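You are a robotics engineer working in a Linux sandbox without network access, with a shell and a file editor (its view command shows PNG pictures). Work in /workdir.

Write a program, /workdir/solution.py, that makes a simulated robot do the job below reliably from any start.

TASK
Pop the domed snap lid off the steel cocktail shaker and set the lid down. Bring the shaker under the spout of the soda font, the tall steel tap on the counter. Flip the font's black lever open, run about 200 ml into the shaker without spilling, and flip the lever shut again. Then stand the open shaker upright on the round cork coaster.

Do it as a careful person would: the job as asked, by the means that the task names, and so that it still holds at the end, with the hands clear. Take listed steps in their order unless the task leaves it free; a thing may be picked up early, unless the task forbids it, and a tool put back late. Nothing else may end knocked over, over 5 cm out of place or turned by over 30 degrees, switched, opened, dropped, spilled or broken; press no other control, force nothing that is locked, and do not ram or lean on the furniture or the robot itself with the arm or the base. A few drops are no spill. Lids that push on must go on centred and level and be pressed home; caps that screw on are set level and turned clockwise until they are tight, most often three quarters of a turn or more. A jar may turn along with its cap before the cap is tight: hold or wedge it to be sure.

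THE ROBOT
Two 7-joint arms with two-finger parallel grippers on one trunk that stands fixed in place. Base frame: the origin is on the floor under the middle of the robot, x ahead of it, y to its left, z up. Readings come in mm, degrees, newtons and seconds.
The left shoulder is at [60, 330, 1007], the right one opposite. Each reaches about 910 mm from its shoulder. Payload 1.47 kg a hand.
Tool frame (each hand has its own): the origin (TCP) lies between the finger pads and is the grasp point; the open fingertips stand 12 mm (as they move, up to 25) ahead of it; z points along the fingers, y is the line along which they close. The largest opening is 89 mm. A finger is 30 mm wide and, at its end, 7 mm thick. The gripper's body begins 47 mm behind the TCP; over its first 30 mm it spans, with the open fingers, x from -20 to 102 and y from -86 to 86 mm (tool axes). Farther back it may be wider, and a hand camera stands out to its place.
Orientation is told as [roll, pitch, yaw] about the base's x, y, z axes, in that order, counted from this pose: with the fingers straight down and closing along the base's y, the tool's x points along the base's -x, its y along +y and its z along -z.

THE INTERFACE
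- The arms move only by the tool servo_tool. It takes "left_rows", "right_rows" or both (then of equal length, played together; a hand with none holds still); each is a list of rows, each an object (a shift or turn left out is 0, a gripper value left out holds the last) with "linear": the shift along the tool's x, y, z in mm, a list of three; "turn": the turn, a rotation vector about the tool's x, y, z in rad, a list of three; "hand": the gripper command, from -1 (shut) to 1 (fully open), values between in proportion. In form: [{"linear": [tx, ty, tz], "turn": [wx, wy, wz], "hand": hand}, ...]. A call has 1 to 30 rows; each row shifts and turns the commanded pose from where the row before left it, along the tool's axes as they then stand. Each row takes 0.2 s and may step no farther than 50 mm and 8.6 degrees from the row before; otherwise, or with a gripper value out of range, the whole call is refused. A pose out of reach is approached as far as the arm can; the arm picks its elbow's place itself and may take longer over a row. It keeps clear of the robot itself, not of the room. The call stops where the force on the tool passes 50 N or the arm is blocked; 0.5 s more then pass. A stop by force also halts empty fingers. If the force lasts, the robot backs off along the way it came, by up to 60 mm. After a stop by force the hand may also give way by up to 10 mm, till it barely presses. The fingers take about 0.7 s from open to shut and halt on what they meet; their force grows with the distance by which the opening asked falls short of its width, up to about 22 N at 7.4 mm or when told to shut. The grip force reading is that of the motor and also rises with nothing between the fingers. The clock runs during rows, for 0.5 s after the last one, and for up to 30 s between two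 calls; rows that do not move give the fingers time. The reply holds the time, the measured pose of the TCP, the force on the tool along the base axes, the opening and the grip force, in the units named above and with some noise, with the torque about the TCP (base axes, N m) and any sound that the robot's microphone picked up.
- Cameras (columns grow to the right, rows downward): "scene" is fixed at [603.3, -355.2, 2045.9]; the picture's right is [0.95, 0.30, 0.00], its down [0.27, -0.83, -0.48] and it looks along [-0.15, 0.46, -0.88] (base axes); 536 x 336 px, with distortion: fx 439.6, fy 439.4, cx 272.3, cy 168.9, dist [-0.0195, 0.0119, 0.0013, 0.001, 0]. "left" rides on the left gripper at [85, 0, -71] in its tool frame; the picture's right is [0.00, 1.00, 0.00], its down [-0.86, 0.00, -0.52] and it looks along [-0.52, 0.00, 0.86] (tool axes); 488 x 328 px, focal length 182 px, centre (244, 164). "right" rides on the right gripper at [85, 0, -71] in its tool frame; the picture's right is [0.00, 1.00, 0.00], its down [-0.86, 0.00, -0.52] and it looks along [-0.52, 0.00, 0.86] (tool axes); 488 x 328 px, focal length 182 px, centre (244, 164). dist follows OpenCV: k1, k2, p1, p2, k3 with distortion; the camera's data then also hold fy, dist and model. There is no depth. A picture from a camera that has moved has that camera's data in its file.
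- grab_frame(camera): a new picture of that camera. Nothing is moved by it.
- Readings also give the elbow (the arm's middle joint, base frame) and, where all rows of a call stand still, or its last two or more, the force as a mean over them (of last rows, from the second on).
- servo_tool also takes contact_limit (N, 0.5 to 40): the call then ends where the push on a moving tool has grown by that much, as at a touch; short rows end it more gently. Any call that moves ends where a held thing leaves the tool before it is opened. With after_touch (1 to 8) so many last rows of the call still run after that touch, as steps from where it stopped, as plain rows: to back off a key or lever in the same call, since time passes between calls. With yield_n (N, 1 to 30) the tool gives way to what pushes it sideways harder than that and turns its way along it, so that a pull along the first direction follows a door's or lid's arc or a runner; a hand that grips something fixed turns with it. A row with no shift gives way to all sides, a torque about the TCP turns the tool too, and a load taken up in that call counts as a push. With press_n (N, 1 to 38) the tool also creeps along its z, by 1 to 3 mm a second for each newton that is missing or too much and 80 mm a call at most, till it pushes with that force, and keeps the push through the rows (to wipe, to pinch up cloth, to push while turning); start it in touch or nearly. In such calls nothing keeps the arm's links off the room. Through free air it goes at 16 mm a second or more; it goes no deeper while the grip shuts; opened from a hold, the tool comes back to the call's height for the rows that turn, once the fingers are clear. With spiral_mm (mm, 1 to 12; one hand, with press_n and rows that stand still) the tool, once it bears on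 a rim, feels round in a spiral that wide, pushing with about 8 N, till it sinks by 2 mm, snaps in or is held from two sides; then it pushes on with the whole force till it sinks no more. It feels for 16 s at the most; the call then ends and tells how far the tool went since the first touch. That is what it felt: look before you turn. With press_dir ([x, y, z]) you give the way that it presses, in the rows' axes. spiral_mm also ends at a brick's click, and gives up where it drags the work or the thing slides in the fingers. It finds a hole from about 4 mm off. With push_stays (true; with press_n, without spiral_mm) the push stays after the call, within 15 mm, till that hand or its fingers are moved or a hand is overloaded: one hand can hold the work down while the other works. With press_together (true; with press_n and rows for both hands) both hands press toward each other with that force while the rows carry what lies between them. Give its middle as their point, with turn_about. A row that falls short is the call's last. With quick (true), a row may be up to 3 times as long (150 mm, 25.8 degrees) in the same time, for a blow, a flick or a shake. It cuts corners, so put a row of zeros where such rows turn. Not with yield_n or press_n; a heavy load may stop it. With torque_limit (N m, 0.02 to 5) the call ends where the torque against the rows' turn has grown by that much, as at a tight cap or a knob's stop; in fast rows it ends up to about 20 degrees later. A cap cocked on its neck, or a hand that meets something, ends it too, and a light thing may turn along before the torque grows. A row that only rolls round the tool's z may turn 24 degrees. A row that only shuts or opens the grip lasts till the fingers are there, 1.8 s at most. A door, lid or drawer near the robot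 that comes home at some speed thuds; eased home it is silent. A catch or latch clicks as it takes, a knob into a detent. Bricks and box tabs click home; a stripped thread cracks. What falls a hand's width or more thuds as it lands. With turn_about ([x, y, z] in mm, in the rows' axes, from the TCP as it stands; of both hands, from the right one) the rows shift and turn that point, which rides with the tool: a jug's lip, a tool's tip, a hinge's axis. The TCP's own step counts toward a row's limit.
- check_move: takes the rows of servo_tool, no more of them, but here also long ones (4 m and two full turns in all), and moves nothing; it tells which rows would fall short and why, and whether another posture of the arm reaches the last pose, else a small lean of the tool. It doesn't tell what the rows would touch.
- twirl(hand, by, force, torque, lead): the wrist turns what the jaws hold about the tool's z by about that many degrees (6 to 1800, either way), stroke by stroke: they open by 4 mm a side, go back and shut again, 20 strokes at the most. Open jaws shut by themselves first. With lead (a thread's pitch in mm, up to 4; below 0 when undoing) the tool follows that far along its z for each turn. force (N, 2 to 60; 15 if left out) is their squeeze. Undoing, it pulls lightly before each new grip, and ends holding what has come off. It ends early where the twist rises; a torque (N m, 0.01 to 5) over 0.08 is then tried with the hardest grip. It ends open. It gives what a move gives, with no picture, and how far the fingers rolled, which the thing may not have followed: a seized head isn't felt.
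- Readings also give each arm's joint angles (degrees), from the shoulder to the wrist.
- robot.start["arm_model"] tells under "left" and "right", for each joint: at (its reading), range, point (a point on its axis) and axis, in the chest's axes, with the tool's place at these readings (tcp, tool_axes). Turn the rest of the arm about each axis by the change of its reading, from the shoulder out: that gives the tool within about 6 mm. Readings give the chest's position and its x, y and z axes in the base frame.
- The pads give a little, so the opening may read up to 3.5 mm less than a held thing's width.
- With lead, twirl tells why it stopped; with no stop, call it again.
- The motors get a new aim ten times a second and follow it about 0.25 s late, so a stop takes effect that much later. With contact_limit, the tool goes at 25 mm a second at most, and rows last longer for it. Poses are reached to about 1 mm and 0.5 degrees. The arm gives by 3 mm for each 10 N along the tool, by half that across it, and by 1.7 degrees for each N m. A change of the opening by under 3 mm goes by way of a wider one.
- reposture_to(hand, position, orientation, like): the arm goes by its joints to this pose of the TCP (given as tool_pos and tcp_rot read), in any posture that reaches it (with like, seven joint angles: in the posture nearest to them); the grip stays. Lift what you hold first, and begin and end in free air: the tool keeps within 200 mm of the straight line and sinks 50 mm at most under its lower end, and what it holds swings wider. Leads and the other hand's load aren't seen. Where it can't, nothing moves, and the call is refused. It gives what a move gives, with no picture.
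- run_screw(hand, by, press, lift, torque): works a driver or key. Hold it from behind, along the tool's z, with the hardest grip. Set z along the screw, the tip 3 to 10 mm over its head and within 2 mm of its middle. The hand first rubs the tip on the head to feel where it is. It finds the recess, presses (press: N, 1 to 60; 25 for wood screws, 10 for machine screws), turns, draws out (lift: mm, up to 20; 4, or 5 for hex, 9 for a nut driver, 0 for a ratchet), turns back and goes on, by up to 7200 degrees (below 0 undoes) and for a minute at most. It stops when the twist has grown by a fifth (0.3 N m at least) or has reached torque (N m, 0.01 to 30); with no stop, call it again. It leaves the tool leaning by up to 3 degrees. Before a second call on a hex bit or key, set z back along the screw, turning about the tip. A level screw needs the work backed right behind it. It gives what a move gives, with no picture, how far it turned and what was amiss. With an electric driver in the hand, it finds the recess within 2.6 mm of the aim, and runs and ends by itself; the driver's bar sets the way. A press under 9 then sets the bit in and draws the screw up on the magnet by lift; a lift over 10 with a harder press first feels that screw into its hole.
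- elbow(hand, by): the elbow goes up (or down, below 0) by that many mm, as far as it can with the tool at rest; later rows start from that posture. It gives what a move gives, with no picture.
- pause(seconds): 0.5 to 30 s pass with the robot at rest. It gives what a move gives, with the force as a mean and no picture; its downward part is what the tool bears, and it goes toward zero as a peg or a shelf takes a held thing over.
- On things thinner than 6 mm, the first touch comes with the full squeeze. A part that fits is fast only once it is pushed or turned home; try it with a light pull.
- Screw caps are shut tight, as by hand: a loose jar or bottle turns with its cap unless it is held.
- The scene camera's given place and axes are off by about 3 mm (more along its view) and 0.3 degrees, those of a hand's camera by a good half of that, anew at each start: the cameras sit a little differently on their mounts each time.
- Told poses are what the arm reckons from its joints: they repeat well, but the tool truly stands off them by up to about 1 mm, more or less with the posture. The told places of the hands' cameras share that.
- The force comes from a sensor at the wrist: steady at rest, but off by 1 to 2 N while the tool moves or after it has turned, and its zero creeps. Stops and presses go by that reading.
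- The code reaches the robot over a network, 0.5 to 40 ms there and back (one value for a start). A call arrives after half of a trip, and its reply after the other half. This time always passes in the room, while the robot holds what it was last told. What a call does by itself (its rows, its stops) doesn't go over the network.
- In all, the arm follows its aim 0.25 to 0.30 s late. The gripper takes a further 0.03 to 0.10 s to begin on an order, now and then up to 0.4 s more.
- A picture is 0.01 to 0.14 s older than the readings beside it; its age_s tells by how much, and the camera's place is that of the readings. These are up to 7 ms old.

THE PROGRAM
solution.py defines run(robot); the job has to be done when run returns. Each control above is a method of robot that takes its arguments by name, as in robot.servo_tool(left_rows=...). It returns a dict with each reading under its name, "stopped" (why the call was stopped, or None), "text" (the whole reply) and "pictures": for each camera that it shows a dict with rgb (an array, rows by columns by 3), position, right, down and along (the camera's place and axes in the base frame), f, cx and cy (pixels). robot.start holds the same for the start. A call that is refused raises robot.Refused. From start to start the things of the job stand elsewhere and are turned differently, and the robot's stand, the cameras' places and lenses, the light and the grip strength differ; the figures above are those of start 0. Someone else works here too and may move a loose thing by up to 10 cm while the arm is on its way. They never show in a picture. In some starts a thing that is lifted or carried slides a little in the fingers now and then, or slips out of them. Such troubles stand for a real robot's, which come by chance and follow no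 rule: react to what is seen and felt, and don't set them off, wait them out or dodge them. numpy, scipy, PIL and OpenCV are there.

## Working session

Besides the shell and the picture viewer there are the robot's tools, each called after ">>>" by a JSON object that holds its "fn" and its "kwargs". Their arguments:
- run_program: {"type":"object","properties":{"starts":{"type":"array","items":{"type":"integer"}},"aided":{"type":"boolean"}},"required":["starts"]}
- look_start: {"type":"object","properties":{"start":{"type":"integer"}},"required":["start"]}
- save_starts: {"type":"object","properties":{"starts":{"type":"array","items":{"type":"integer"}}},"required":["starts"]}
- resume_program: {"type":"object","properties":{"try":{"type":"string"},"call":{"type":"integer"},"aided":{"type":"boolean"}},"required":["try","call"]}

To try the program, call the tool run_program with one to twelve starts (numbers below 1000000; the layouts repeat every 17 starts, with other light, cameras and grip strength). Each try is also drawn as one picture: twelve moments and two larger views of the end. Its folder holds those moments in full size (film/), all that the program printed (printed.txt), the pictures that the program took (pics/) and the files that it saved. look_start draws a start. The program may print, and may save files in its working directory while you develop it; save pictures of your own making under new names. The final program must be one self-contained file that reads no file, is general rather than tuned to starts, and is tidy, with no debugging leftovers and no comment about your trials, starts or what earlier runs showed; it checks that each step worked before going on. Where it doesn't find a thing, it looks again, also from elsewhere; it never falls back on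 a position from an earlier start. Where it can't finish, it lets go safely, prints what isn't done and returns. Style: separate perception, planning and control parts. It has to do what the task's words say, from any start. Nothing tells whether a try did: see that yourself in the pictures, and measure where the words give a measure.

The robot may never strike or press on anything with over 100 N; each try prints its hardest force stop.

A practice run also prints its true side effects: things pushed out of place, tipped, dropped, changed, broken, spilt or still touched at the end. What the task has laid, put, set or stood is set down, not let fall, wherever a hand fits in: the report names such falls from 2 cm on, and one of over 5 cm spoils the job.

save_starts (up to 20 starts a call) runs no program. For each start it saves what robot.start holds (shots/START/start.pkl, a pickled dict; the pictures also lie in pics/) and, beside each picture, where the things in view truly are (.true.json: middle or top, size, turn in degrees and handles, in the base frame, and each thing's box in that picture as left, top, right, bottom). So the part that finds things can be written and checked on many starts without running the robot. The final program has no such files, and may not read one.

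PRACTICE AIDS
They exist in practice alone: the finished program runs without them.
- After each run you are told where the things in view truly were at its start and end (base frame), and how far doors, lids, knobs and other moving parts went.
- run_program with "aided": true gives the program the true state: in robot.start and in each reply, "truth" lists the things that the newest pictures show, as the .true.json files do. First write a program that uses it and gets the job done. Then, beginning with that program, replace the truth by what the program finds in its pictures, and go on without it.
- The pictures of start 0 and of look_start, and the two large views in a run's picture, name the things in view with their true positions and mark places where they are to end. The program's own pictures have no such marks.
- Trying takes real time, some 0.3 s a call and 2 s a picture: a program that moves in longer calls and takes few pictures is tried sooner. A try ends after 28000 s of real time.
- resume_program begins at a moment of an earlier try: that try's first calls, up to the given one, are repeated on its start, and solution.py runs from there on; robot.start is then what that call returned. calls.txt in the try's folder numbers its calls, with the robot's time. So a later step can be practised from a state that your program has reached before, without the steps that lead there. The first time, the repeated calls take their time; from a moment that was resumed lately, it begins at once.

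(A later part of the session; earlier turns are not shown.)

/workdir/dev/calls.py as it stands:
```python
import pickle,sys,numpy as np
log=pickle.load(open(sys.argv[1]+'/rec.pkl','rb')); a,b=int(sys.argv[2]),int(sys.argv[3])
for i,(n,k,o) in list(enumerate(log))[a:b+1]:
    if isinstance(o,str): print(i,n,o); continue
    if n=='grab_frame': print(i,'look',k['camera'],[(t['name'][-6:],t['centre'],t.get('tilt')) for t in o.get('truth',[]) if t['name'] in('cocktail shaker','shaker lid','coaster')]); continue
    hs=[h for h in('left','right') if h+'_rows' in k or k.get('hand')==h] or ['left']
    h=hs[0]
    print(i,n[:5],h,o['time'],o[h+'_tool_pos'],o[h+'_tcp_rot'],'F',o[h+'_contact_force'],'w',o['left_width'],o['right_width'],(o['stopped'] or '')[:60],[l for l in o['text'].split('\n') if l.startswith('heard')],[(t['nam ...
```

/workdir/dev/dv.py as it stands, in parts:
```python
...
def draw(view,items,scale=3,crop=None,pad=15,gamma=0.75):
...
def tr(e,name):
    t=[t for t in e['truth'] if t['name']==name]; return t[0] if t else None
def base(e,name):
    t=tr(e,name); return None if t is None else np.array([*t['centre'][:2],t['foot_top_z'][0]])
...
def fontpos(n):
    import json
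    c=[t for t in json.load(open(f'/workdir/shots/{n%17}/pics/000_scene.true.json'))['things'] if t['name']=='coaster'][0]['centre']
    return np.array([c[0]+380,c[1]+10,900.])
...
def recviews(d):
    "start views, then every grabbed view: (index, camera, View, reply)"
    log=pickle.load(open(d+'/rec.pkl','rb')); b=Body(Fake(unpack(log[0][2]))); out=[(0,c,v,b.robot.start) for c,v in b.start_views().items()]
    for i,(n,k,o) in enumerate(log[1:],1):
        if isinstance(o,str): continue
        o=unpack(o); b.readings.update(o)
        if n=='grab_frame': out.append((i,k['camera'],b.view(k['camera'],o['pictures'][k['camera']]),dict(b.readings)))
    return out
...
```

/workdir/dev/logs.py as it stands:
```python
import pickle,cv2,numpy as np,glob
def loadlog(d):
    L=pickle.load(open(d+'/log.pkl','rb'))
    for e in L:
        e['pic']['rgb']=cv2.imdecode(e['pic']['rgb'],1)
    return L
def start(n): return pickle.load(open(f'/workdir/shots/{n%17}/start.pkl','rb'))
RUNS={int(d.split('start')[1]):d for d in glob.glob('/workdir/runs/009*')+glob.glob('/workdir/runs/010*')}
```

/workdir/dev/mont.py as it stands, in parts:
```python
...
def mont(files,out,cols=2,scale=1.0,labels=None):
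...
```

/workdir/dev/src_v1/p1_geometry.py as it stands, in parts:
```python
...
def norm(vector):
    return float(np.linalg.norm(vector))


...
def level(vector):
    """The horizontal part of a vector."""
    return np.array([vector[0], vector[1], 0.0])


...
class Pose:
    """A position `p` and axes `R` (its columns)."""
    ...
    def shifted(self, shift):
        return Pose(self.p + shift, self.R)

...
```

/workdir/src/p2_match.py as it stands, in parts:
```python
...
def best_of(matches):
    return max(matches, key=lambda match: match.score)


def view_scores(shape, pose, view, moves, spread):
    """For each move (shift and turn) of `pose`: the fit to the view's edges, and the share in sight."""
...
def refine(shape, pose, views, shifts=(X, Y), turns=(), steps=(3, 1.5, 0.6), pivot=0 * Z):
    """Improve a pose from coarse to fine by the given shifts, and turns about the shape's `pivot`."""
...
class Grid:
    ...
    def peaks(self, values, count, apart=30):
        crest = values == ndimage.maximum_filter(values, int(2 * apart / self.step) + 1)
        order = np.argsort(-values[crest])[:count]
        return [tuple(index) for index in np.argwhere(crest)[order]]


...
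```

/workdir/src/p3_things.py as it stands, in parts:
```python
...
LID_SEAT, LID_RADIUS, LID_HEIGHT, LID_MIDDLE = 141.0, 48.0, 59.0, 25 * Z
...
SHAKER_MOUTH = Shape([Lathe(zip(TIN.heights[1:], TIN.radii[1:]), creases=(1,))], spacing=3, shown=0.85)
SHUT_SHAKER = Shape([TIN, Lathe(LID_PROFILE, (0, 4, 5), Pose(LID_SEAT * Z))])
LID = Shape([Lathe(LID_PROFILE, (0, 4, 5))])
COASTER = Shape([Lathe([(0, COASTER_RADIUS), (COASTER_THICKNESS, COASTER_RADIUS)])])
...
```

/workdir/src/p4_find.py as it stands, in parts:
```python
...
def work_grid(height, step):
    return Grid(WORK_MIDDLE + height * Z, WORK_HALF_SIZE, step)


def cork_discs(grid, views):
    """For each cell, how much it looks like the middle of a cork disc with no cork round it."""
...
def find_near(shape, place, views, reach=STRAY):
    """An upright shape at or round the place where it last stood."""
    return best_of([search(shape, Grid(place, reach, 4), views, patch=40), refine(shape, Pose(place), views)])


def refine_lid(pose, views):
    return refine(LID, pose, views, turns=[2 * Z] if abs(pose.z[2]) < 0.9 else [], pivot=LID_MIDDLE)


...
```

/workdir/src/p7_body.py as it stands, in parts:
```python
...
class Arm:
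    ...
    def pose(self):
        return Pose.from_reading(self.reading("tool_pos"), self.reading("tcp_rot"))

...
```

```bash
cd /workdir && cut -c1-200 runs/019_start28/trace.txt | head -40; python3 dev/calls.py runs/019_start28 20 28 t | cut -c1-250;  sed -n '17,60p' runs/019_start24/trace.txt | cut -c1-220
```

```text
survey() -> None  #0-7 t7 w88.8/88.8
  find_coaster([View,View,View,View],[Grid,Grid,Grid,Grid]) -> M(P([330.0, -127.5, 879.0] z[0.0, 0.0, 1.0]),0.53)  #7-7 t7 w88.8/88.8
  find_font([View,View,View],Grid) -> M(P([716.0, -119.5, 879.0] z[0.0, 0.0, 1.0]),0.28)  #7-7 t7 w88.8/88.8
grip_shaker() -> EXC  #7-112 t145 w88.4/88.8
  go(P([350.7, 62.0, 1204.0] z[0.34, 0.46, -0.82])) -> True  #7-8 t15 w88.8/88.8
  find_near(Shape,[359.6, 74.0, 879.0],[View,View],140.0) -> M(P([359.6, 64.4, 879.0] z[0.0, 0.0, 1.0]),0.37)  #10-10 t15 w88.8/88.8
  holding_yaw([359.6, 64.4, 879.0],55.0) -> -86.6  #10-10 t15 w88.8/88.8
  find_near(Shape,[359.6, 64.4, 879.0],[View,View],140.0) -> M(P([360.5, 65.0, 879.0] z[0.0, 0.0, 1.0]),0.36)  #14-14 t18 w88.8/88.8
  close_in(-86.6) -> False  #14-26 t37 w88.4/88.8
    find_near(Shape,[360.5, 65.0, 879.0],[View,View],140.0) -> M(P([360.5, 65.0, 879.0] z[0.0, 0.0, 1.0]),0.32)  #17-17 t26 w88.8/88.8
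    find_near(Shape,[360.5, 65.0, 879.0],[View,View],140.0) -> M(P([360.5, 65.6, 879.0] z[0.0, 0.0, 1.0]),0.33)  #21-21 t30 w88.8/88.8
    find_near(Shape,[360.5, 65.6, 879.0],[View,View],140.0) -> M(P([359.9, 65.6, 879.0] z[0.0, 0.0, 1.0]),0.39)  #24-24 t34 w88.8/88.8
  back_off() -> None  #26-27 t39 w88.4/88.8
  go(P([350.8, 53.7, 1204.0] z[0.35, 0.46, -0.82])) -> True  #28-29 t42 w88.4/88.8
  find_near(Shape,[359.9, 65.6, 879.0],[View,View],140.0) -> M(P([360.8, 65.6, 879.0] z[0.0, 0.0, 1.0]),0.34)  #31-31 t42 w88.4/88.8
  holding_yaw([360.8, 65.6, 879.0],55.0) -> -86.3  #31-31 t42 w88.4/88.8
  find_near(Shape,[360.8, 65.6, 879.0],[View,View],140.0) -> M(P([360.8, 65.6, 879.0] z[0.0, 0.0, 1.0]),0.34)  #35-35 t44 w88.4/88.8
  close_in(-86.3) -> False  #35-47 t63 w88.4/88.8
    find_near(Shape,[360.8, 65.6, 879.0],[View,View],140.0) -> M(P([360.8, 65.0, 879.0] z[0.0, 0.0, 1.0]),0.32)  #38-38 t52 w88.4/88.8
    find_near(Shape,[360.8, 65.0, 879.0],[View,View],140.0) -> M(P([361.4, 66.5, 879.0] z[0.0, 0.0, 1.0]),0.33)  #42-42 t56 w88.4/88.8
    find_near(Shape,[361.4, 66.5, 879.0],[View,View],140.0) -> M(P([360.5, 66.5, 879.0] z[0.0, 0.0, 1.0]),0.39)  #45-45 t60 w88.4/88.8
  back_off() -> None  #47-48 t65 w88.4/88.8
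  go(P([351.4, 54.6, 1204.0] z[0.35, 0.46, -0.82])) -> True  #49-50 t68 w88.4/88.8
  find_near(Shape,[360.5, 66.5, 879.0],[View,View],140.0) -> M(P([361.1, 65.6, 879.0] z[0.0, 0.0, 1.0]),0.34)  #52-52 t68 w88.4/88.8
  holding_yaw([361.1, 65.6, 879.0],55.0) -> -86.3  #52-52 t68 w88.4/88.8
  find_near(Shape,[361.1, 65.6, 879.0],[View,View],140.0) -> M(P([361.1, 65.6, 879.0] z[0.0, 0.0, 1.0]),0.34)  #56-56 t70 w88.4/88.8
  close_in(-86.3) -> False  #56-68 t89 w88.4/88.8
    find_near(Shape,[361.1, 65.6, 879.0],[View,View],140.0) -> M(P([361.1, 65.0, 879.0] z[0.0, 0.0, 1.0]),0.33)  #59-59 t78 w88.4/88.8
    find_near(Shape,[361.1, 65.0, 879.0],[View,View],140.0) -> M(P([361.1, 65.9, 879.0] z[0.0, 0.0, 1.0]),0.35)  #63-63 t82 w88.4/88.8
    find_near(Shape,[361.1, 65.9, 879.0],[View,View],140.0) -> M(P([360.2, 65.9, 879.0] z[0.0, 0.0, 1.0]),0.41)  #66-66 t86 w88.4/88.8
  back_off() -> None  #68-69 t91 w88.4/88.8
  go(P([351.1, 54.0, 1204.0] z[0.35, 0.46, -0.82])) -> True  #70-71 t94 w88.4/88.8
  find_near(Shape,[360.2, 65.9, 879.0],[View,View],140.0) -> M(P([361.1, 65.3, 879.0] z[0.0, 0.0, 1.0]),0.35)  #73-73 t94 w88.4/88.8
  holding_yaw([361.1, 65.3, 879.0],55.0) -> -86.3  #73-73 t94 w88.4/88.8
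  find_near(Shape,[361.1, 65.3, 879.0],[View,View],140.0) -> M(P([361.1, 65.3, 879.0] z[0.0, 0.0, 1.0]),0.35)  #77-77 t96 w88.4/88.8
  close_in(-86.3) -> False  #77-89 t115 w88.4/88.8
    find_near(Shape,[361.1, 65.3, 879.0],[View,View],140.0) -> M(P([361.1, 65.3, 879.0] z[0.0, 0.0, 1.0]),0.32)  #80-80 t104 w88.4/88.8
    find_near(Shape,[361.1, 65.3, 879.0],[View,View],140.0) -> M(P([361.1, 66.2, 879.0] z[0.0, 0.0, 1.0]),0.33)  #84-84 t108 w88.4/88.8
    find_near(Shape,[361.1, 66.2, 879.0],[View,View],140.0) -> M(P([360.5, 66.2, 879.0] z[0.0, 0.0, 1.0]),0.38)  #87-87 t112 w88.4/88.8
  back_off() -> None  #89-90 t117 w88.4/88.8
20 look left [('shaker', [360.0, 70.0, 975.0], 0), ('oaster', [330.0, -130.0, 903.0], 0), ('er lid', [360.0, 70.0, 1069.0], 0)]
21 look right [('shaker', [360.0, 70.0, 975.0], 0), ('oaster', [330.0, -130.0, 903.0], 0), ('er lid', [360.0, 70.0, 1069.0], 0)]
22 servo left 33.9 [360.5, 67.3, 954.7] [-1.1, 84.9, 92.3] F [-0.2, 0.1, 0.0] w 88.8 88.8  [] [('ker', [360.0, 70.0, 975.0], 0), ('lid', [360.0, 70.0, 1069.0], 0)]
23 look left [('shaker', [360.0, 70.0, 975.0], 0), ('oaster', [330.0, -130.0, 903.0], 0), ('er lid', [360.0, 70.0, 1069.0], 0)]
24 look right [('shaker', [360.0, 70.0, 975.0], 0), ('oaster', [330.0, -130.0, 903.0], 0), ('er lid', [360.0, 70.0, 1069.0], 0)]
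25 servo left 35.8 [360.4, 67.5, 954.6] [-0.9, 84.9, 92.6] F [0.0, 0.5, -0.1] w 74.4 88.8  [] [('ker', [360.0, 70.0, 975.0], 0), ('lid', [360.0, 70.0, 1069.0], 0)]
26 servo left 37.0 [360.4, 67.5, 954.6] [-0.9, 84.9, 92.5] F [0.0, 0.2, 0.2] w 88.4 88.8  [] [('ker', [360.0, 70.0, 975.0], 0), ('lid', [360.0, 70.0, 1069.0], 0)]
27 servo left 39.1 [354.4, 175.1, 964.1] [-1.0, 84.9, 92.5] F [0.0, 0.0, -0.1] w 88.4 88.8  [] [('ker', [360.0, 70.0, 975.0], 0), ('lid', [360.0, 70.0, 1069.0], 0)]
28 servo left 41.1 [354.0, 174.7, 1134.7] [-0.9, 84.8, 92.5] F [-0.1, 0.0, 0.1] w 88.4 88.8  [] [('ker', [360.0, 70.0, 975.0], 0), ('lid', [360.0, 70.0, 1069.0], 0)]
    take_lid([P([356.1, 16.7, 1106.5] z[0.37, 0.44, -0.82]),P([266.9, -73.9, 965.5] z[0.36, 0.45, -0.82]),60.0,P([270.0, -70.0, 900.5] z[0.0, 0.0, 1.0])]) -> True  #25-28 t40 w76.8/36.1
    stands_at([359.4, 20.5, 900.5]) -> None  #28-28 t40 w76.8/36.1
    ['heard: pop']
  set_lid_down(True) -> [267.6, -96.2, 900.5]  #29-34 t48 w76.8/88.8
    ['heard: thud']
    leave_lid() -> None  #31-34 t48 w76.8/88.8
  look_from(P([349.6, 9.1, 1225.5] z[0.37, 0.44, -0.82])) -> [View]  #34-36 t50 w76.8/88.8
    go(P([349.6, 9.1, 1225.5] z[0.37, 0.44, -0.82])) -> True  #34-35 t50 w76.8/88.8
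  calibrate() -> None  #36-37 t50 w76.8/88.8
    see_shaker() -> P([-75.4, 1.8, 9.1] z[1.0, 0.0, -0.09])  #36-37 t50 w76.8/88.8
      find_in_hand(View,P([359.6, 21.9, 975.9] z[-0.02, -1.0, -0.09]),76.8) -> M(P([357.8, 19.5, 900.0] z[0.0, 0.0, 1.0]),0.50)  #37-37 t50 w76.8/88.8
  rescue_lid([267.6, -96.2, 900.5]) -> True  #37-58 t89 w76.8/88.8
    find_lid([267.6, -96.2, 900.5]) -> True  #37-43 t55 w76.8/88.8
      look_from(P([308.6, -219.6, 1190.5] z[-0.22, 0.67, -0.71])) -> [View]  #37-39 t53 w76.8/88.8
        go(P([308.6, -219.6, 1190.5] z[-0.22, 0.67, -0.71])) -> True  #37-38 t53 w76.8/88.8
      look_from(P([257.6, -107.4, 1225.5] z[0.38, 0.43, -0.82])) -> [View]  #39-41 t55 w76.8/88.8
        go(P([257.6, -107.4, 1225.5] z[0.38, 0.43, -0.82])) -> True  #39-40 t55 w76.8/88.8
      find_fallen_lid([View,View,View,View],Grid,arr) -> M(P([330.6, -92.7, 900.5] z[0.0, 0.0, 1.0]),0.65)  #43-43 t55 w76.8/88.8
    lid_rescue([359.4, 19.9, 900.6],-91.0) -> [P([331.6, -97.6, 965.5] z[-0.11, 0.56, -0.82]),P([271.8, -74.7, 965.5] z[-0.21, 0.54, -0.82]),60.0,P([270.0, -70.0, 900.5] z[0.0, 0.0, 1.0])]  #43-43 t55 w76.8/88.8
      lid_place([330.6, -92.7, 900.5],[359.4, 19.9, 900.6],-91.0) -> [270.0, -70.0, 900.5]  #43-43 t55 w76.8/88.8
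    go(P([331.6, -97.6, 1135.5] z[-0.11, 0.56, -0.82])) -> True  #43-44 t64 w76.8/88.8
    take_lid([P([332.5, -98.2, 965.5] z[-0.11, 0.56, -0.82]),P([271.8, -74.7, 965.5] z[-0.21, 0.54, -0.82]),60.0,P([270.0, -70.0, 900.5] z[0.0, 0.0, 1.0])]) -> True  #46-49 t75 w76.8/36.1
    set_lid_down(True) -> [271.7, -73.6, 900.5]  #49-58 t89 w76.8/88.8
      put_lid_down() -> True  #49-53 t82 w76.8/36.1
        STOP right stopped in row 14 (right hand): the force on the tool changed by as much as was asked; the commanded at P([271.7, -73.6, 966.1] z[-0.2, 0.54, -0.82]) F[-0.2, -0.1, 0.4] #53
      leave_lid() -> None  #53-56 t87 w76.8/88.8
      look_from(P([260.6, -81.7, 1225.5] z[0.36, 0.45, -0.82])) -> [View]  #56-58 t89 w76.8/88.8
        go(P([260.6, -81.7, 1225.5] z[0.36, 0.45, -0.82])) -> True  #56-57 t89 w76.8/88.8
```

```bash
cd /workdir && cat > dev/w11.py <<'E'
exec(open('/workdir/dev/dv.py').read())
np.set_printoptions(suppress=True,precision=1,linewidth=200); ims=[]
for d in sys.argv[1:]:
    for i,c,v,o in recviews(d):
        if c=='scene' or tr(o,'cocktail shaker') is None or i<20 or i>50: continue
        s=base(o,'cocktail shaker'); l=tr(o,'shaker lid'); on=l is not None and l['centre'][2]>1050
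        if norm(level(v.eye-s))>140: continue
        a=refine_lid(Pose(s+LID_SEAT*Z),[v]); b=refine(SHAKER_MOUTH,Pose(s),[v])
        print(d[-7:],i,c,'ON ' if on else 'off','lid %.2f mouth %.2f'%(a.score,b.score),a.pose.p-s,b.pose.p-s)
        if c=='right' and len(ims)<8: ims.append(draw(v,[(LID,a.pose)],crop=(380,380)))
mont(ims,'view/m.png',4,1)
E
python3 dev/w11.py runs/019_start2[0,2-5]
```

```text
start20 20 left ON  lid 0.49 mouth 0.34 [ -0.9   0.  141. ] [-0.9  0.6  0. ]
start20 21 right ON  lid 0.69 mouth 0.38 [  0.   0. 141.] [1.5 4.5 0. ]
start20 23 left ON  lid 0.39 mouth 0.15 [ -1.5  -0.6 141. ] [-1.8  0.6  0. ]
start20 24 right ON  lid 0.70 mouth 0.43 [  0.   0. 141.] [-1.5 -4.5  0. ]
start20 36 right off lid 0.53 mouth 0.42 [  3.    4.5 141. ] [-0.6  0.6  0. ]
start20 44 right off lid 0.51 mouth 0.44 [  3.6   4.5 141. ] [0.  0.6 0. ]
start22 20 left ON  lid 0.30 mouth 0.37 [-14.4  15.  141. ] [ 0.  -0.6  0. ]
start22 21 right ON  lid 0.67 mouth 0.37 [ -2.1   0.  141. ] [-2.4 -5.1  0. ]
start22 23 left ON  lid 0.32 mouth 0.23 [  3.6 -18.  141. ] [-5.1 -0.6  0. ]
start22 24 right ON  lid 0.71 mouth 0.45 [ -2.1   0.  141. ] [-3.6 -4.5  0. ]
start22 36 right off lid 0.56 mouth 0.46 [  3.    4.5 141. ] [-1.5  1.5  0. ]
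start22 44 right off lid 0.58 mouth 0.47 [  3.    4.5 141. ] [-1.5  0.9  0. ]
start23 20 left ON  lid 0.31 mouth 0.31 [ -1.5   0.  141. ] [-0.9 -0.9  0. ]
start23 21 right ON  lid 0.62 mouth 0.39 [ -0.6   0.6 141. ] [-3. -3.  0.]
start23 23 left ON  lid 0.42 mouth 0.21 [ -0.9  -2.4 141. ] [-1.5 -1.5  0. ]
start23 24 right ON  lid 0.65 mouth 0.47 [ -0.6   0.9 141. ] [-3.  -3.6  0. ]
start23 36 right off lid 0.58 mouth 0.40 [  3.6   6.  141. ] [0.  2.1 0. ]
start23 44 right off lid 0.57 mouth 0.39 [  3.6   5.4 141. ] [-0.6  2.1  0. ]
start24 20 left ON  lid 0.30 mouth 0.35 [ -2.1   2.7 141. ] [-0.9  1.5  0. ]
start24 21 right ON  lid 0.60 mouth 0.39 [  0.   -0.6 141. ] [ 0. -6.  0.]
start24 23 left ON  lid 0.26 mouth 0.22 [  9.6 -16.5 141. ] [-1.5  0.3  0. ]
start24 24 right ON  lid 0.60 mouth 0.44 [  0.6  -1.2 141. ] [-0.9 -6.   0. ]
start24 36 right off lid 0.46 mouth 0.43 [  4.5   5.1 141. ] [0.6 0.6 0. ]
start24 37 left off lid 0.30 mouth 0.50 [  6.  -15.9 141. ] [-3.   0.6  0. ]
start24 41 right off lid 0.38 mouth 0.31 [  6.    6.6 141. ] [0.6 0.6 0. ]
start24 42 left off lid 0.16 mouth 0.54 [-12.   6. 141.] [-3.   0.6  0. ]
start24 46 right off lid 0.17 mouth 0.22 [ -9.6  -2.7 141. ] [-0.6  0.9  0. ]
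start25 20 left ON  lid 0.33 mouth 0.38 [  0.6  -8.1 141. ] [ 0.  -2.1  0. ]
start25 21 right ON  lid 0.62 mouth 0.36 [ -0.9   0.  141. ] [-6.9 -0.9  0. ]
start25 23 left ON  lid 0.35 mouth 0.22 [  0.6  -3.  141. ] [ 0.3 -2.4  0. ]
start25 24 right ON  lid 0.66 mouth 0.38 [ -1.5  -0.6 141. ] [-3.6 -5.4  0. ]
start25 36 right off lid 0.50 mouth 0.40 [  3.9   5.1 141. ] [0. 0. 0.]
start25 44 right off lid 0.50 mouth 0.43 [  3.6   5.1 141. ] [-0.9  0.   0. ]
```

View /workdir/view/m.png

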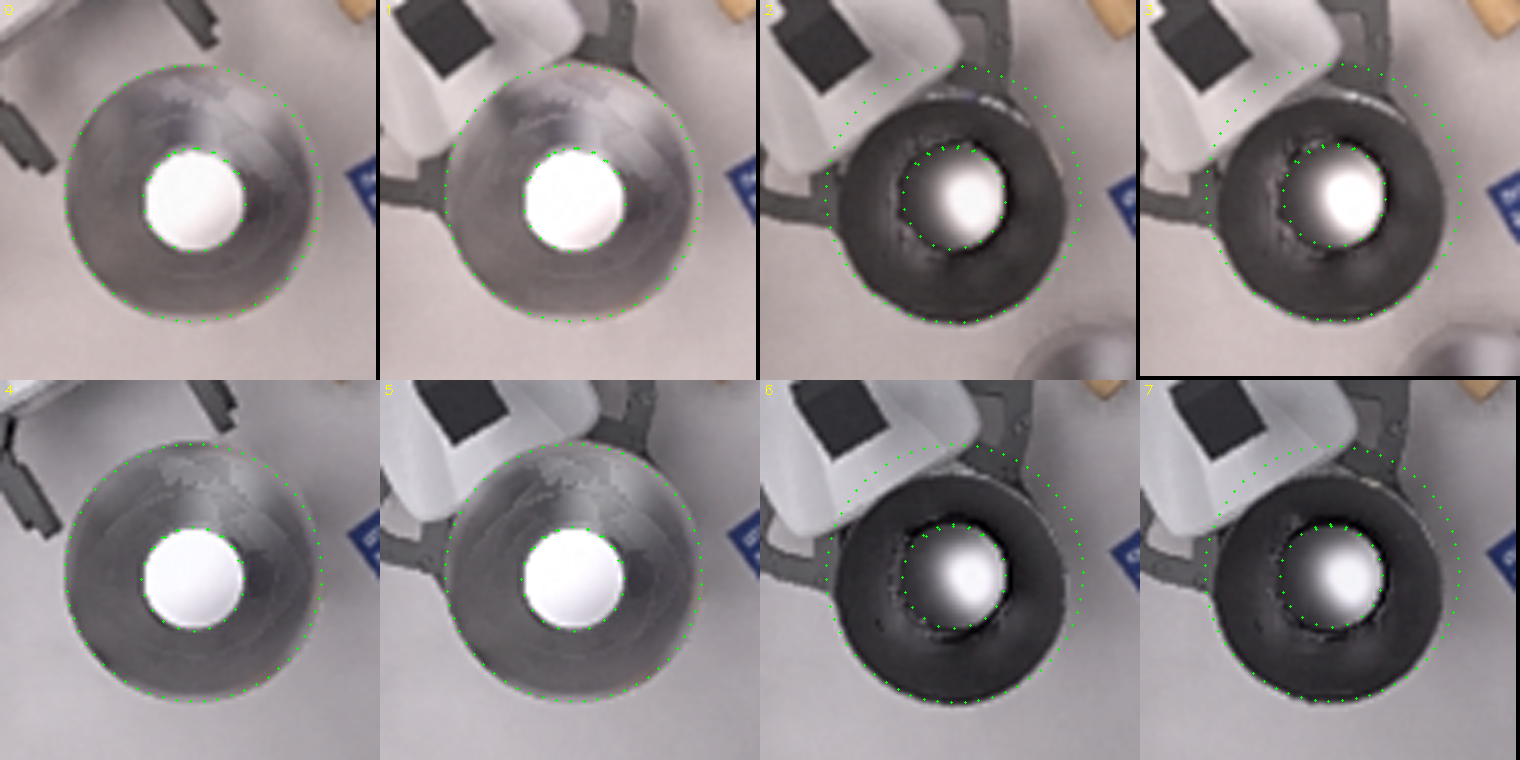

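```bash
cd /workdir && cat > dev/w12.py <<'E'
exec(open('/workdir/dev/dv.py').read())
np.set_printoptions(suppress=True,precision=2,linewidth=200); ims=[]
R=recviews('runs/019_start28'); V=[v for _,_,v,_ in R][:6]
for h in range(852,950,16):
    g=work_grid(h,8); l=cork_discs(g,V); c=g.peaks(l,1)[0]
    m=refine(COASTER,Pose(g.points[c]),V,(X,Y,Z),steps=(4,2,1,.5)); print(h,l[c].round(2),g.points[c],m.pose.p,round(m.score,2))
for p in ([330,-127.5,879],[330,-130,900.]):
    print([view_scores(COASTER,Pose(p),v,np.zeros((1,6)),1.5).T.round(2).tolist() for v in V])
    ims+=[draw(v,[(COASTER,Pose(p))],crop=(260,260),pad=12) for v in V]
mont(ims,'view/m.png',6,1)
E
python3 dev/w12.py
```

```text
852 0.55 [ 334. -128.  852.] [ 330.  -127.5  879. ] 0.53
868 0.59 [ 334. -128.  868.] [ 330.  -127.5  879. ] 0.53
884 0.63 [ 334. -128.  884.] [ 330.  -127.5  879. ] 0.53
900 0.64 [ 334. -128.  900.] [ 331.5 -121.   904.5] 0.49
916 0.61 [ 326. -128.  916.] [ 331.5 -121.   904.5] 0.49
932 0.56 [ 334. -120.  932.] [ 331.5 -121.   904.5] 0.49
948 0.51 [ 326. -112.  948.] [ 332. -116.  923.] 0.39
[[[0.78, 1.0]], [[0.26, 1.0]], [[0.18, 0.56]], [[0.11, 1.0]], [[0.39, 0.58]], [[0.78, 1.0]]]
[[[0.3, 1.0]], [[0.6, 1.0]], [[0.03, 0.42]], [[0.4, 1.0]], [[0.19, 0.55]], [[0.3, 1.0]]]
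```

View /workdir/view/m.png

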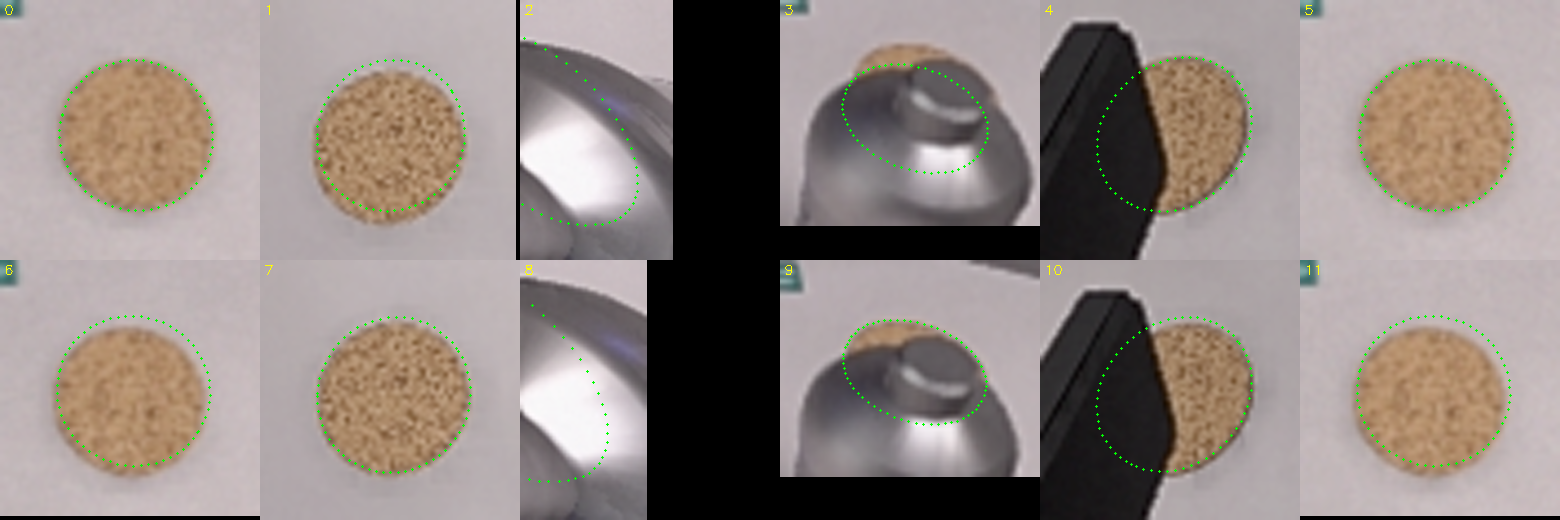

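```bash
cd /workdir && cat > dev/w13.py <<'E'
exec(open('/workdir/dev/dv.py').read())
np.set_printoptions(suppress=True,precision=1,linewidth=200)
for d in sys.argv[1:]:
    n=int(d.split('start')[1]); dd=fontpos(n)-[710,-20,900]; S=np.array([360,170,900.])+dd
    R=recviews(d); V=[v for _,_,v,_ in R]; out=[]
    for dz in(-30,0,30):
        p=find_near(SHUT_SHAKER,S+dz*Z,V[3:6],40).pose
        m=refine(SHUT_SHAKER,p,V[3:5],(X,Y,Z),steps=(8,4,2,1)); out.append(m.pose.p-S)
    zs=[refine(SHUT_SHAKER,Pose(S+[3,-3,-8]),V[k:k+2],(X,Y,Z),steps=(3,1.5,.6)).pose.p[2]-900 for k in range(6,min(len(V),16),2) if R[k][1]=='left' and R[k+1][1]=='right' and R[k][0]<26]
    print(d[5:],*out,round(m.score,2),np.array(zs))
E
time python3 dev/w13.py runs/011* runs/012* runs/013_start{5,10} runs/018_start{17,18,19,20,21} runs/019_start2[2-8]
```

```text
011_start11 [ -6.5  19.5 -16. ] [0.  0.4 1. ] [ -7.5  19.5 -16. ] 0.24 []
011_start12 [-1.1  1.5  1. ] [-0.9  1.4  1. ] [-0.9  1.5  1. ] 0.41 []
011_start13 [ -6.5  24.4 -25. ] [-0.4 -0.5 -1. ] [ 0.4 -0.5 -1. ] 0.39 []
011_start16 [ -4.1  24.5 -19. ] [1.9 4.4 0. ] [1.9 4.4 0. ] 0.42 []
011_start4 [ 0.9 -0.1 -2. ] [ 0.4 -0.2 -2. ] [ 0.6 -0.5 -2. ] 0.4 []
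011_start7 [0.5 0.9 2. ] [0.5 1.1 2. ] [0.1 1.5 2. ] 0.43 []
012_start0 [-2.4  7.4 -4. ] [-1.5 -2.   1. ] [-1.6 -2.   1. ] 0.43 [  1.6   0.7  -2.   -2.9 -14. ]
012_start8 [-1.5  2.6  0. ] [-1.1  2.2  0. ] [-1.4  1.9  0. ] 0.42 [-2.6 -0.8  0.4  1.   1.3]
013_start5 [ 1.5 -0.9 -1. ] [ 1.  -1.4 -2. ] [ 1.4 -1.  -1. ] 0.38 [-2.6 -2.6 -1.4 -1.4 -8. ]
013_start10 [-2.6  3.   0. ] [-2.1  3.1  0. ] [-2.6  3.1  0. ] 0.4 [-2.6 -2.6 -2.6 -2.6 -9.5]
018_start17 [-2.5 -1.9  2. ] [-3.5  6.4 -3. ] [-2.9  3.9 -2. ] 0.41 [-1.4 -1.4 -2.9 -2.  -5.3]
018_start18 [ 1.  -0.9 -1. ] [ 0.9 -1.  -1. ] [ 1.4 -1.1 -1. ] 0.39 [-2.6  0.1  0.7  1.  -5.9]
018_start19 [ 0.9 -0.4  0. ] [1.1 0.1 0. ] [ 1.1 -0.5  0. ] 0.39 [0.1 0.4 1.  0.4 1. ]
018_start20 [-0.1  1.6 -2. ] [-0.9  1.1 -2. ] [-0.5  1.  -2. ] 0.43 [-4.7 -2.  -0.5 -0.5  0.1]
018_start21 [ 1.   1.4 -2. ] [ 1.   1.9 -2. ] [ 0.5  2.1 -2. ] 0.4 [ -4.1  -2.6  -5.   -5.  -14.6]
019_start22 [-1.9  0.5 -3. ] [-1.9  0.9 -3. ] [-2.  1. -3.] 0.4 [-3.5 -2.  -3.5 -3.5 -0.5]
019_start23 [ 0.  -0.5 -1. ] [ 0.4 -0.6 -1. ] [-0.1 -0.8 -1. ] 0.4 [-1.1  0.1 -1.4 -1.4 -9.5]
019_start24 [-1.1  0.6 -3. ] [-0.5  0.5 -2. ] [-0.9 -0.1 -2. ] 0.41 [-3.2 -2.  -1.4 -1.4 -3.8]
019_start25 [-0.6 -3.6  2. ] [ 0.  -3.6  2. ] [-0.5 -3.   2. ] 0.41 [ 2.8  1.9 -0.5 -1.1 -9.5]
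019_start26 [-1.5 -2.  -2. ] [-1.5 -2.5 -2. ] [-0.9 -2.6 -2. ] 0.39 [-0.5 -0.2 -1.4 -2.  -5. ]
019_start27 [-1.6  1.  -4. ] [-1.1  1.4 -4. ] [-1.4  0.9 -4. ] 0.43 [-7.4 -5.9 -2.6 -2.  -8. ]
019_start28 [-0.6 -1.  -3. ] [-1.  -0.6 -3. ] [-0.9 -0.1 -3. ] 0.42 [-3.5 -4.1 -2.  -3.5 -2.6]
real	0m19.591s
user	0m19.625s
sys	0m0.160s
```

```bash
cd /workdir && cat > dev/w13.py <<'E'
exec(open('/workdir/dev/dv.py').read())
np.set_printoptions(suppress=True,precision=1,linewidth=200)
for d in sys.argv[1:]:
    n=int(d.split('start')[1]); dd=fontpos(n)-[710,-20,900]; S=np.array([360,170,900.])+dd
    R=recviews(d); V=[v for _,_,v,_ in R]; out=[]
    for W in V[3:5],V[3:6]:
      for dz in(-30,30):
        p=find_near(SHUT_SHAKER,S+dz*Z,V[3:6],40).pose
        m=best_of(refine(SHUT_SHAKER,p.shifted(k*Z),W,(X,Y,Z),steps=(6,3,1.5)) for k in range(-40,41,20)); out.append(m.pose.p-S)
    print(d[5:],*out,round(m.score,2))
E
time python3 dev/w13.py runs/011* runs/012* runs/013_start{5,10} runs/018_start{17,18,19,20,21} runs/019_start2[2-8]
```

```text
011_start11 [-0.5  0.   1. ] [0.  0.  0.5] [-0.5  0.   1. ] [0.  0.  0.5] 0.38
011_start12 [-0.6  1.   0.5] [-0.9  1.   0. ] [-0.6 -0.5 -1. ] [-0.9 -0.5 -1. ] 0.46
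011_start13 [ 0.  -0.6 -0.5] [ 0.4 -0.5 -1.5] [ 0.   0.9 -2.5] [ 0.4  1.  -2.5] 0.46
011_start16 [1.4 4.5 0.5] [ 2.4  3.9 -0.5] [ 1.4  6.  -0.5] [ 0.9  5.4 -0.5] 0.5
011_start4 [ 0.9 -0.6 -3. ] [ 1.1 -1.  -3. ] [-0.6 -2.1 -4. ] [-0.4 -2.5 -4. ] 0.5
011_start7 [0.  0.9 2. ] [0.6 1.5 2. ] [ 0.  -5.1 -4. ] [ 2.1 -4.5  7. ] 0.44
012_start0 [-1.4 -1.6  1. ] [-1.1 -1.5  1. ] [-2.9  5.9 -2.5] [-1.1  0.   7. ] 0.41
012_start8 [-1.5  2.1 -0.5] [-0.9  1.9  0.5] [-1.5  5.1  0.5] [-2.4  4.9  0. ] 0.44
013_start5 [ 1.5 -0.9 -1. ] [ 0.9 -1.5 -1.5] [ 0.   5.1 -7. ] [-0.6  4.5 -5.5] 0.46
013_start10 [-2.1  3.   0. ] [-2.1  2.1 -1. ] [-2.1  1.5 -1. ] [-2.1  2.1 -1.5] 0.44
018_start17 [-1.5 -2.4  2. ] [-3.9  5.9 -3. ] [-1.5 -0.9  2. ] [-2.4 -1.6  1.5] 0.47
018_start18 [ 1.5 -0.9 -1. ] [ 0.9 -2.1 -2. ] [ 1.5 -0.9 -1. ] [ 0.9 -0.6 -1.5] 0.44
018_start19 [0.9 0.6 1. ] [0.6 0.  0.5] [-5.1  6.6 -2.5] [-5.4  7.5 -2.5] 0.44
018_start20 [-0.1  2.1 -1.5] [ 0.   1.5 -2. ] [-1.6  8.1 -9. ] [-1.5  3.  -1. ] 0.45
018_start21 [ 0.   1.4 -1.5] [ 0.   1.1 -2. ] [ 0.   1.4 -3. ] [ 0.   1.1 -2. ] 0.46
019_start22 [-1.9  1.  -2.5] [-1.5  0.5 -2.5] [-0.4  1.  -3.5] [ 0.   0.5 -4. ] 0.46
019_start23 [ 0.   0.  -0.5] [-0.1 -0.3 -1. ] [ 0.   0.  -0.5] [-0.1 -0.3 -1. ] 0.49
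019_start24 [-0.6  0.6 -2.5] [-0.4  0.9 -2. ] [-2.1  0.6 -2. ] [-1.9  0.9 -2. ] 0.49
019_start25 [-0.6 -3.6  2. ] [ 0.  -3.   2.5] [-0.6 -2.1  1. ] [ 0.  -3.   2.5] 0.43
019_start26 [-1.5 -3.  -2.5] [-1.4 -2.6 -2.5] [-4.5  3.  -5. ] [-4.4  3.4 -4.5] 0.45
019_start27 [-0.6  2.  -3.5] [-1.4  0.9 -3.5] [ 0.9  3.5 -4.5] [ 1.6  3.9 -3.5] 0.5
019_start28 [-0.6  0.  -2.5] [-0.9 -0.6 -3. ] [-0.6  4.5 -7.5] [-0.9  5.4 -9. ] 0.47
real	0m36.496s
user	0m36.525s
sys	0m0.172s
```

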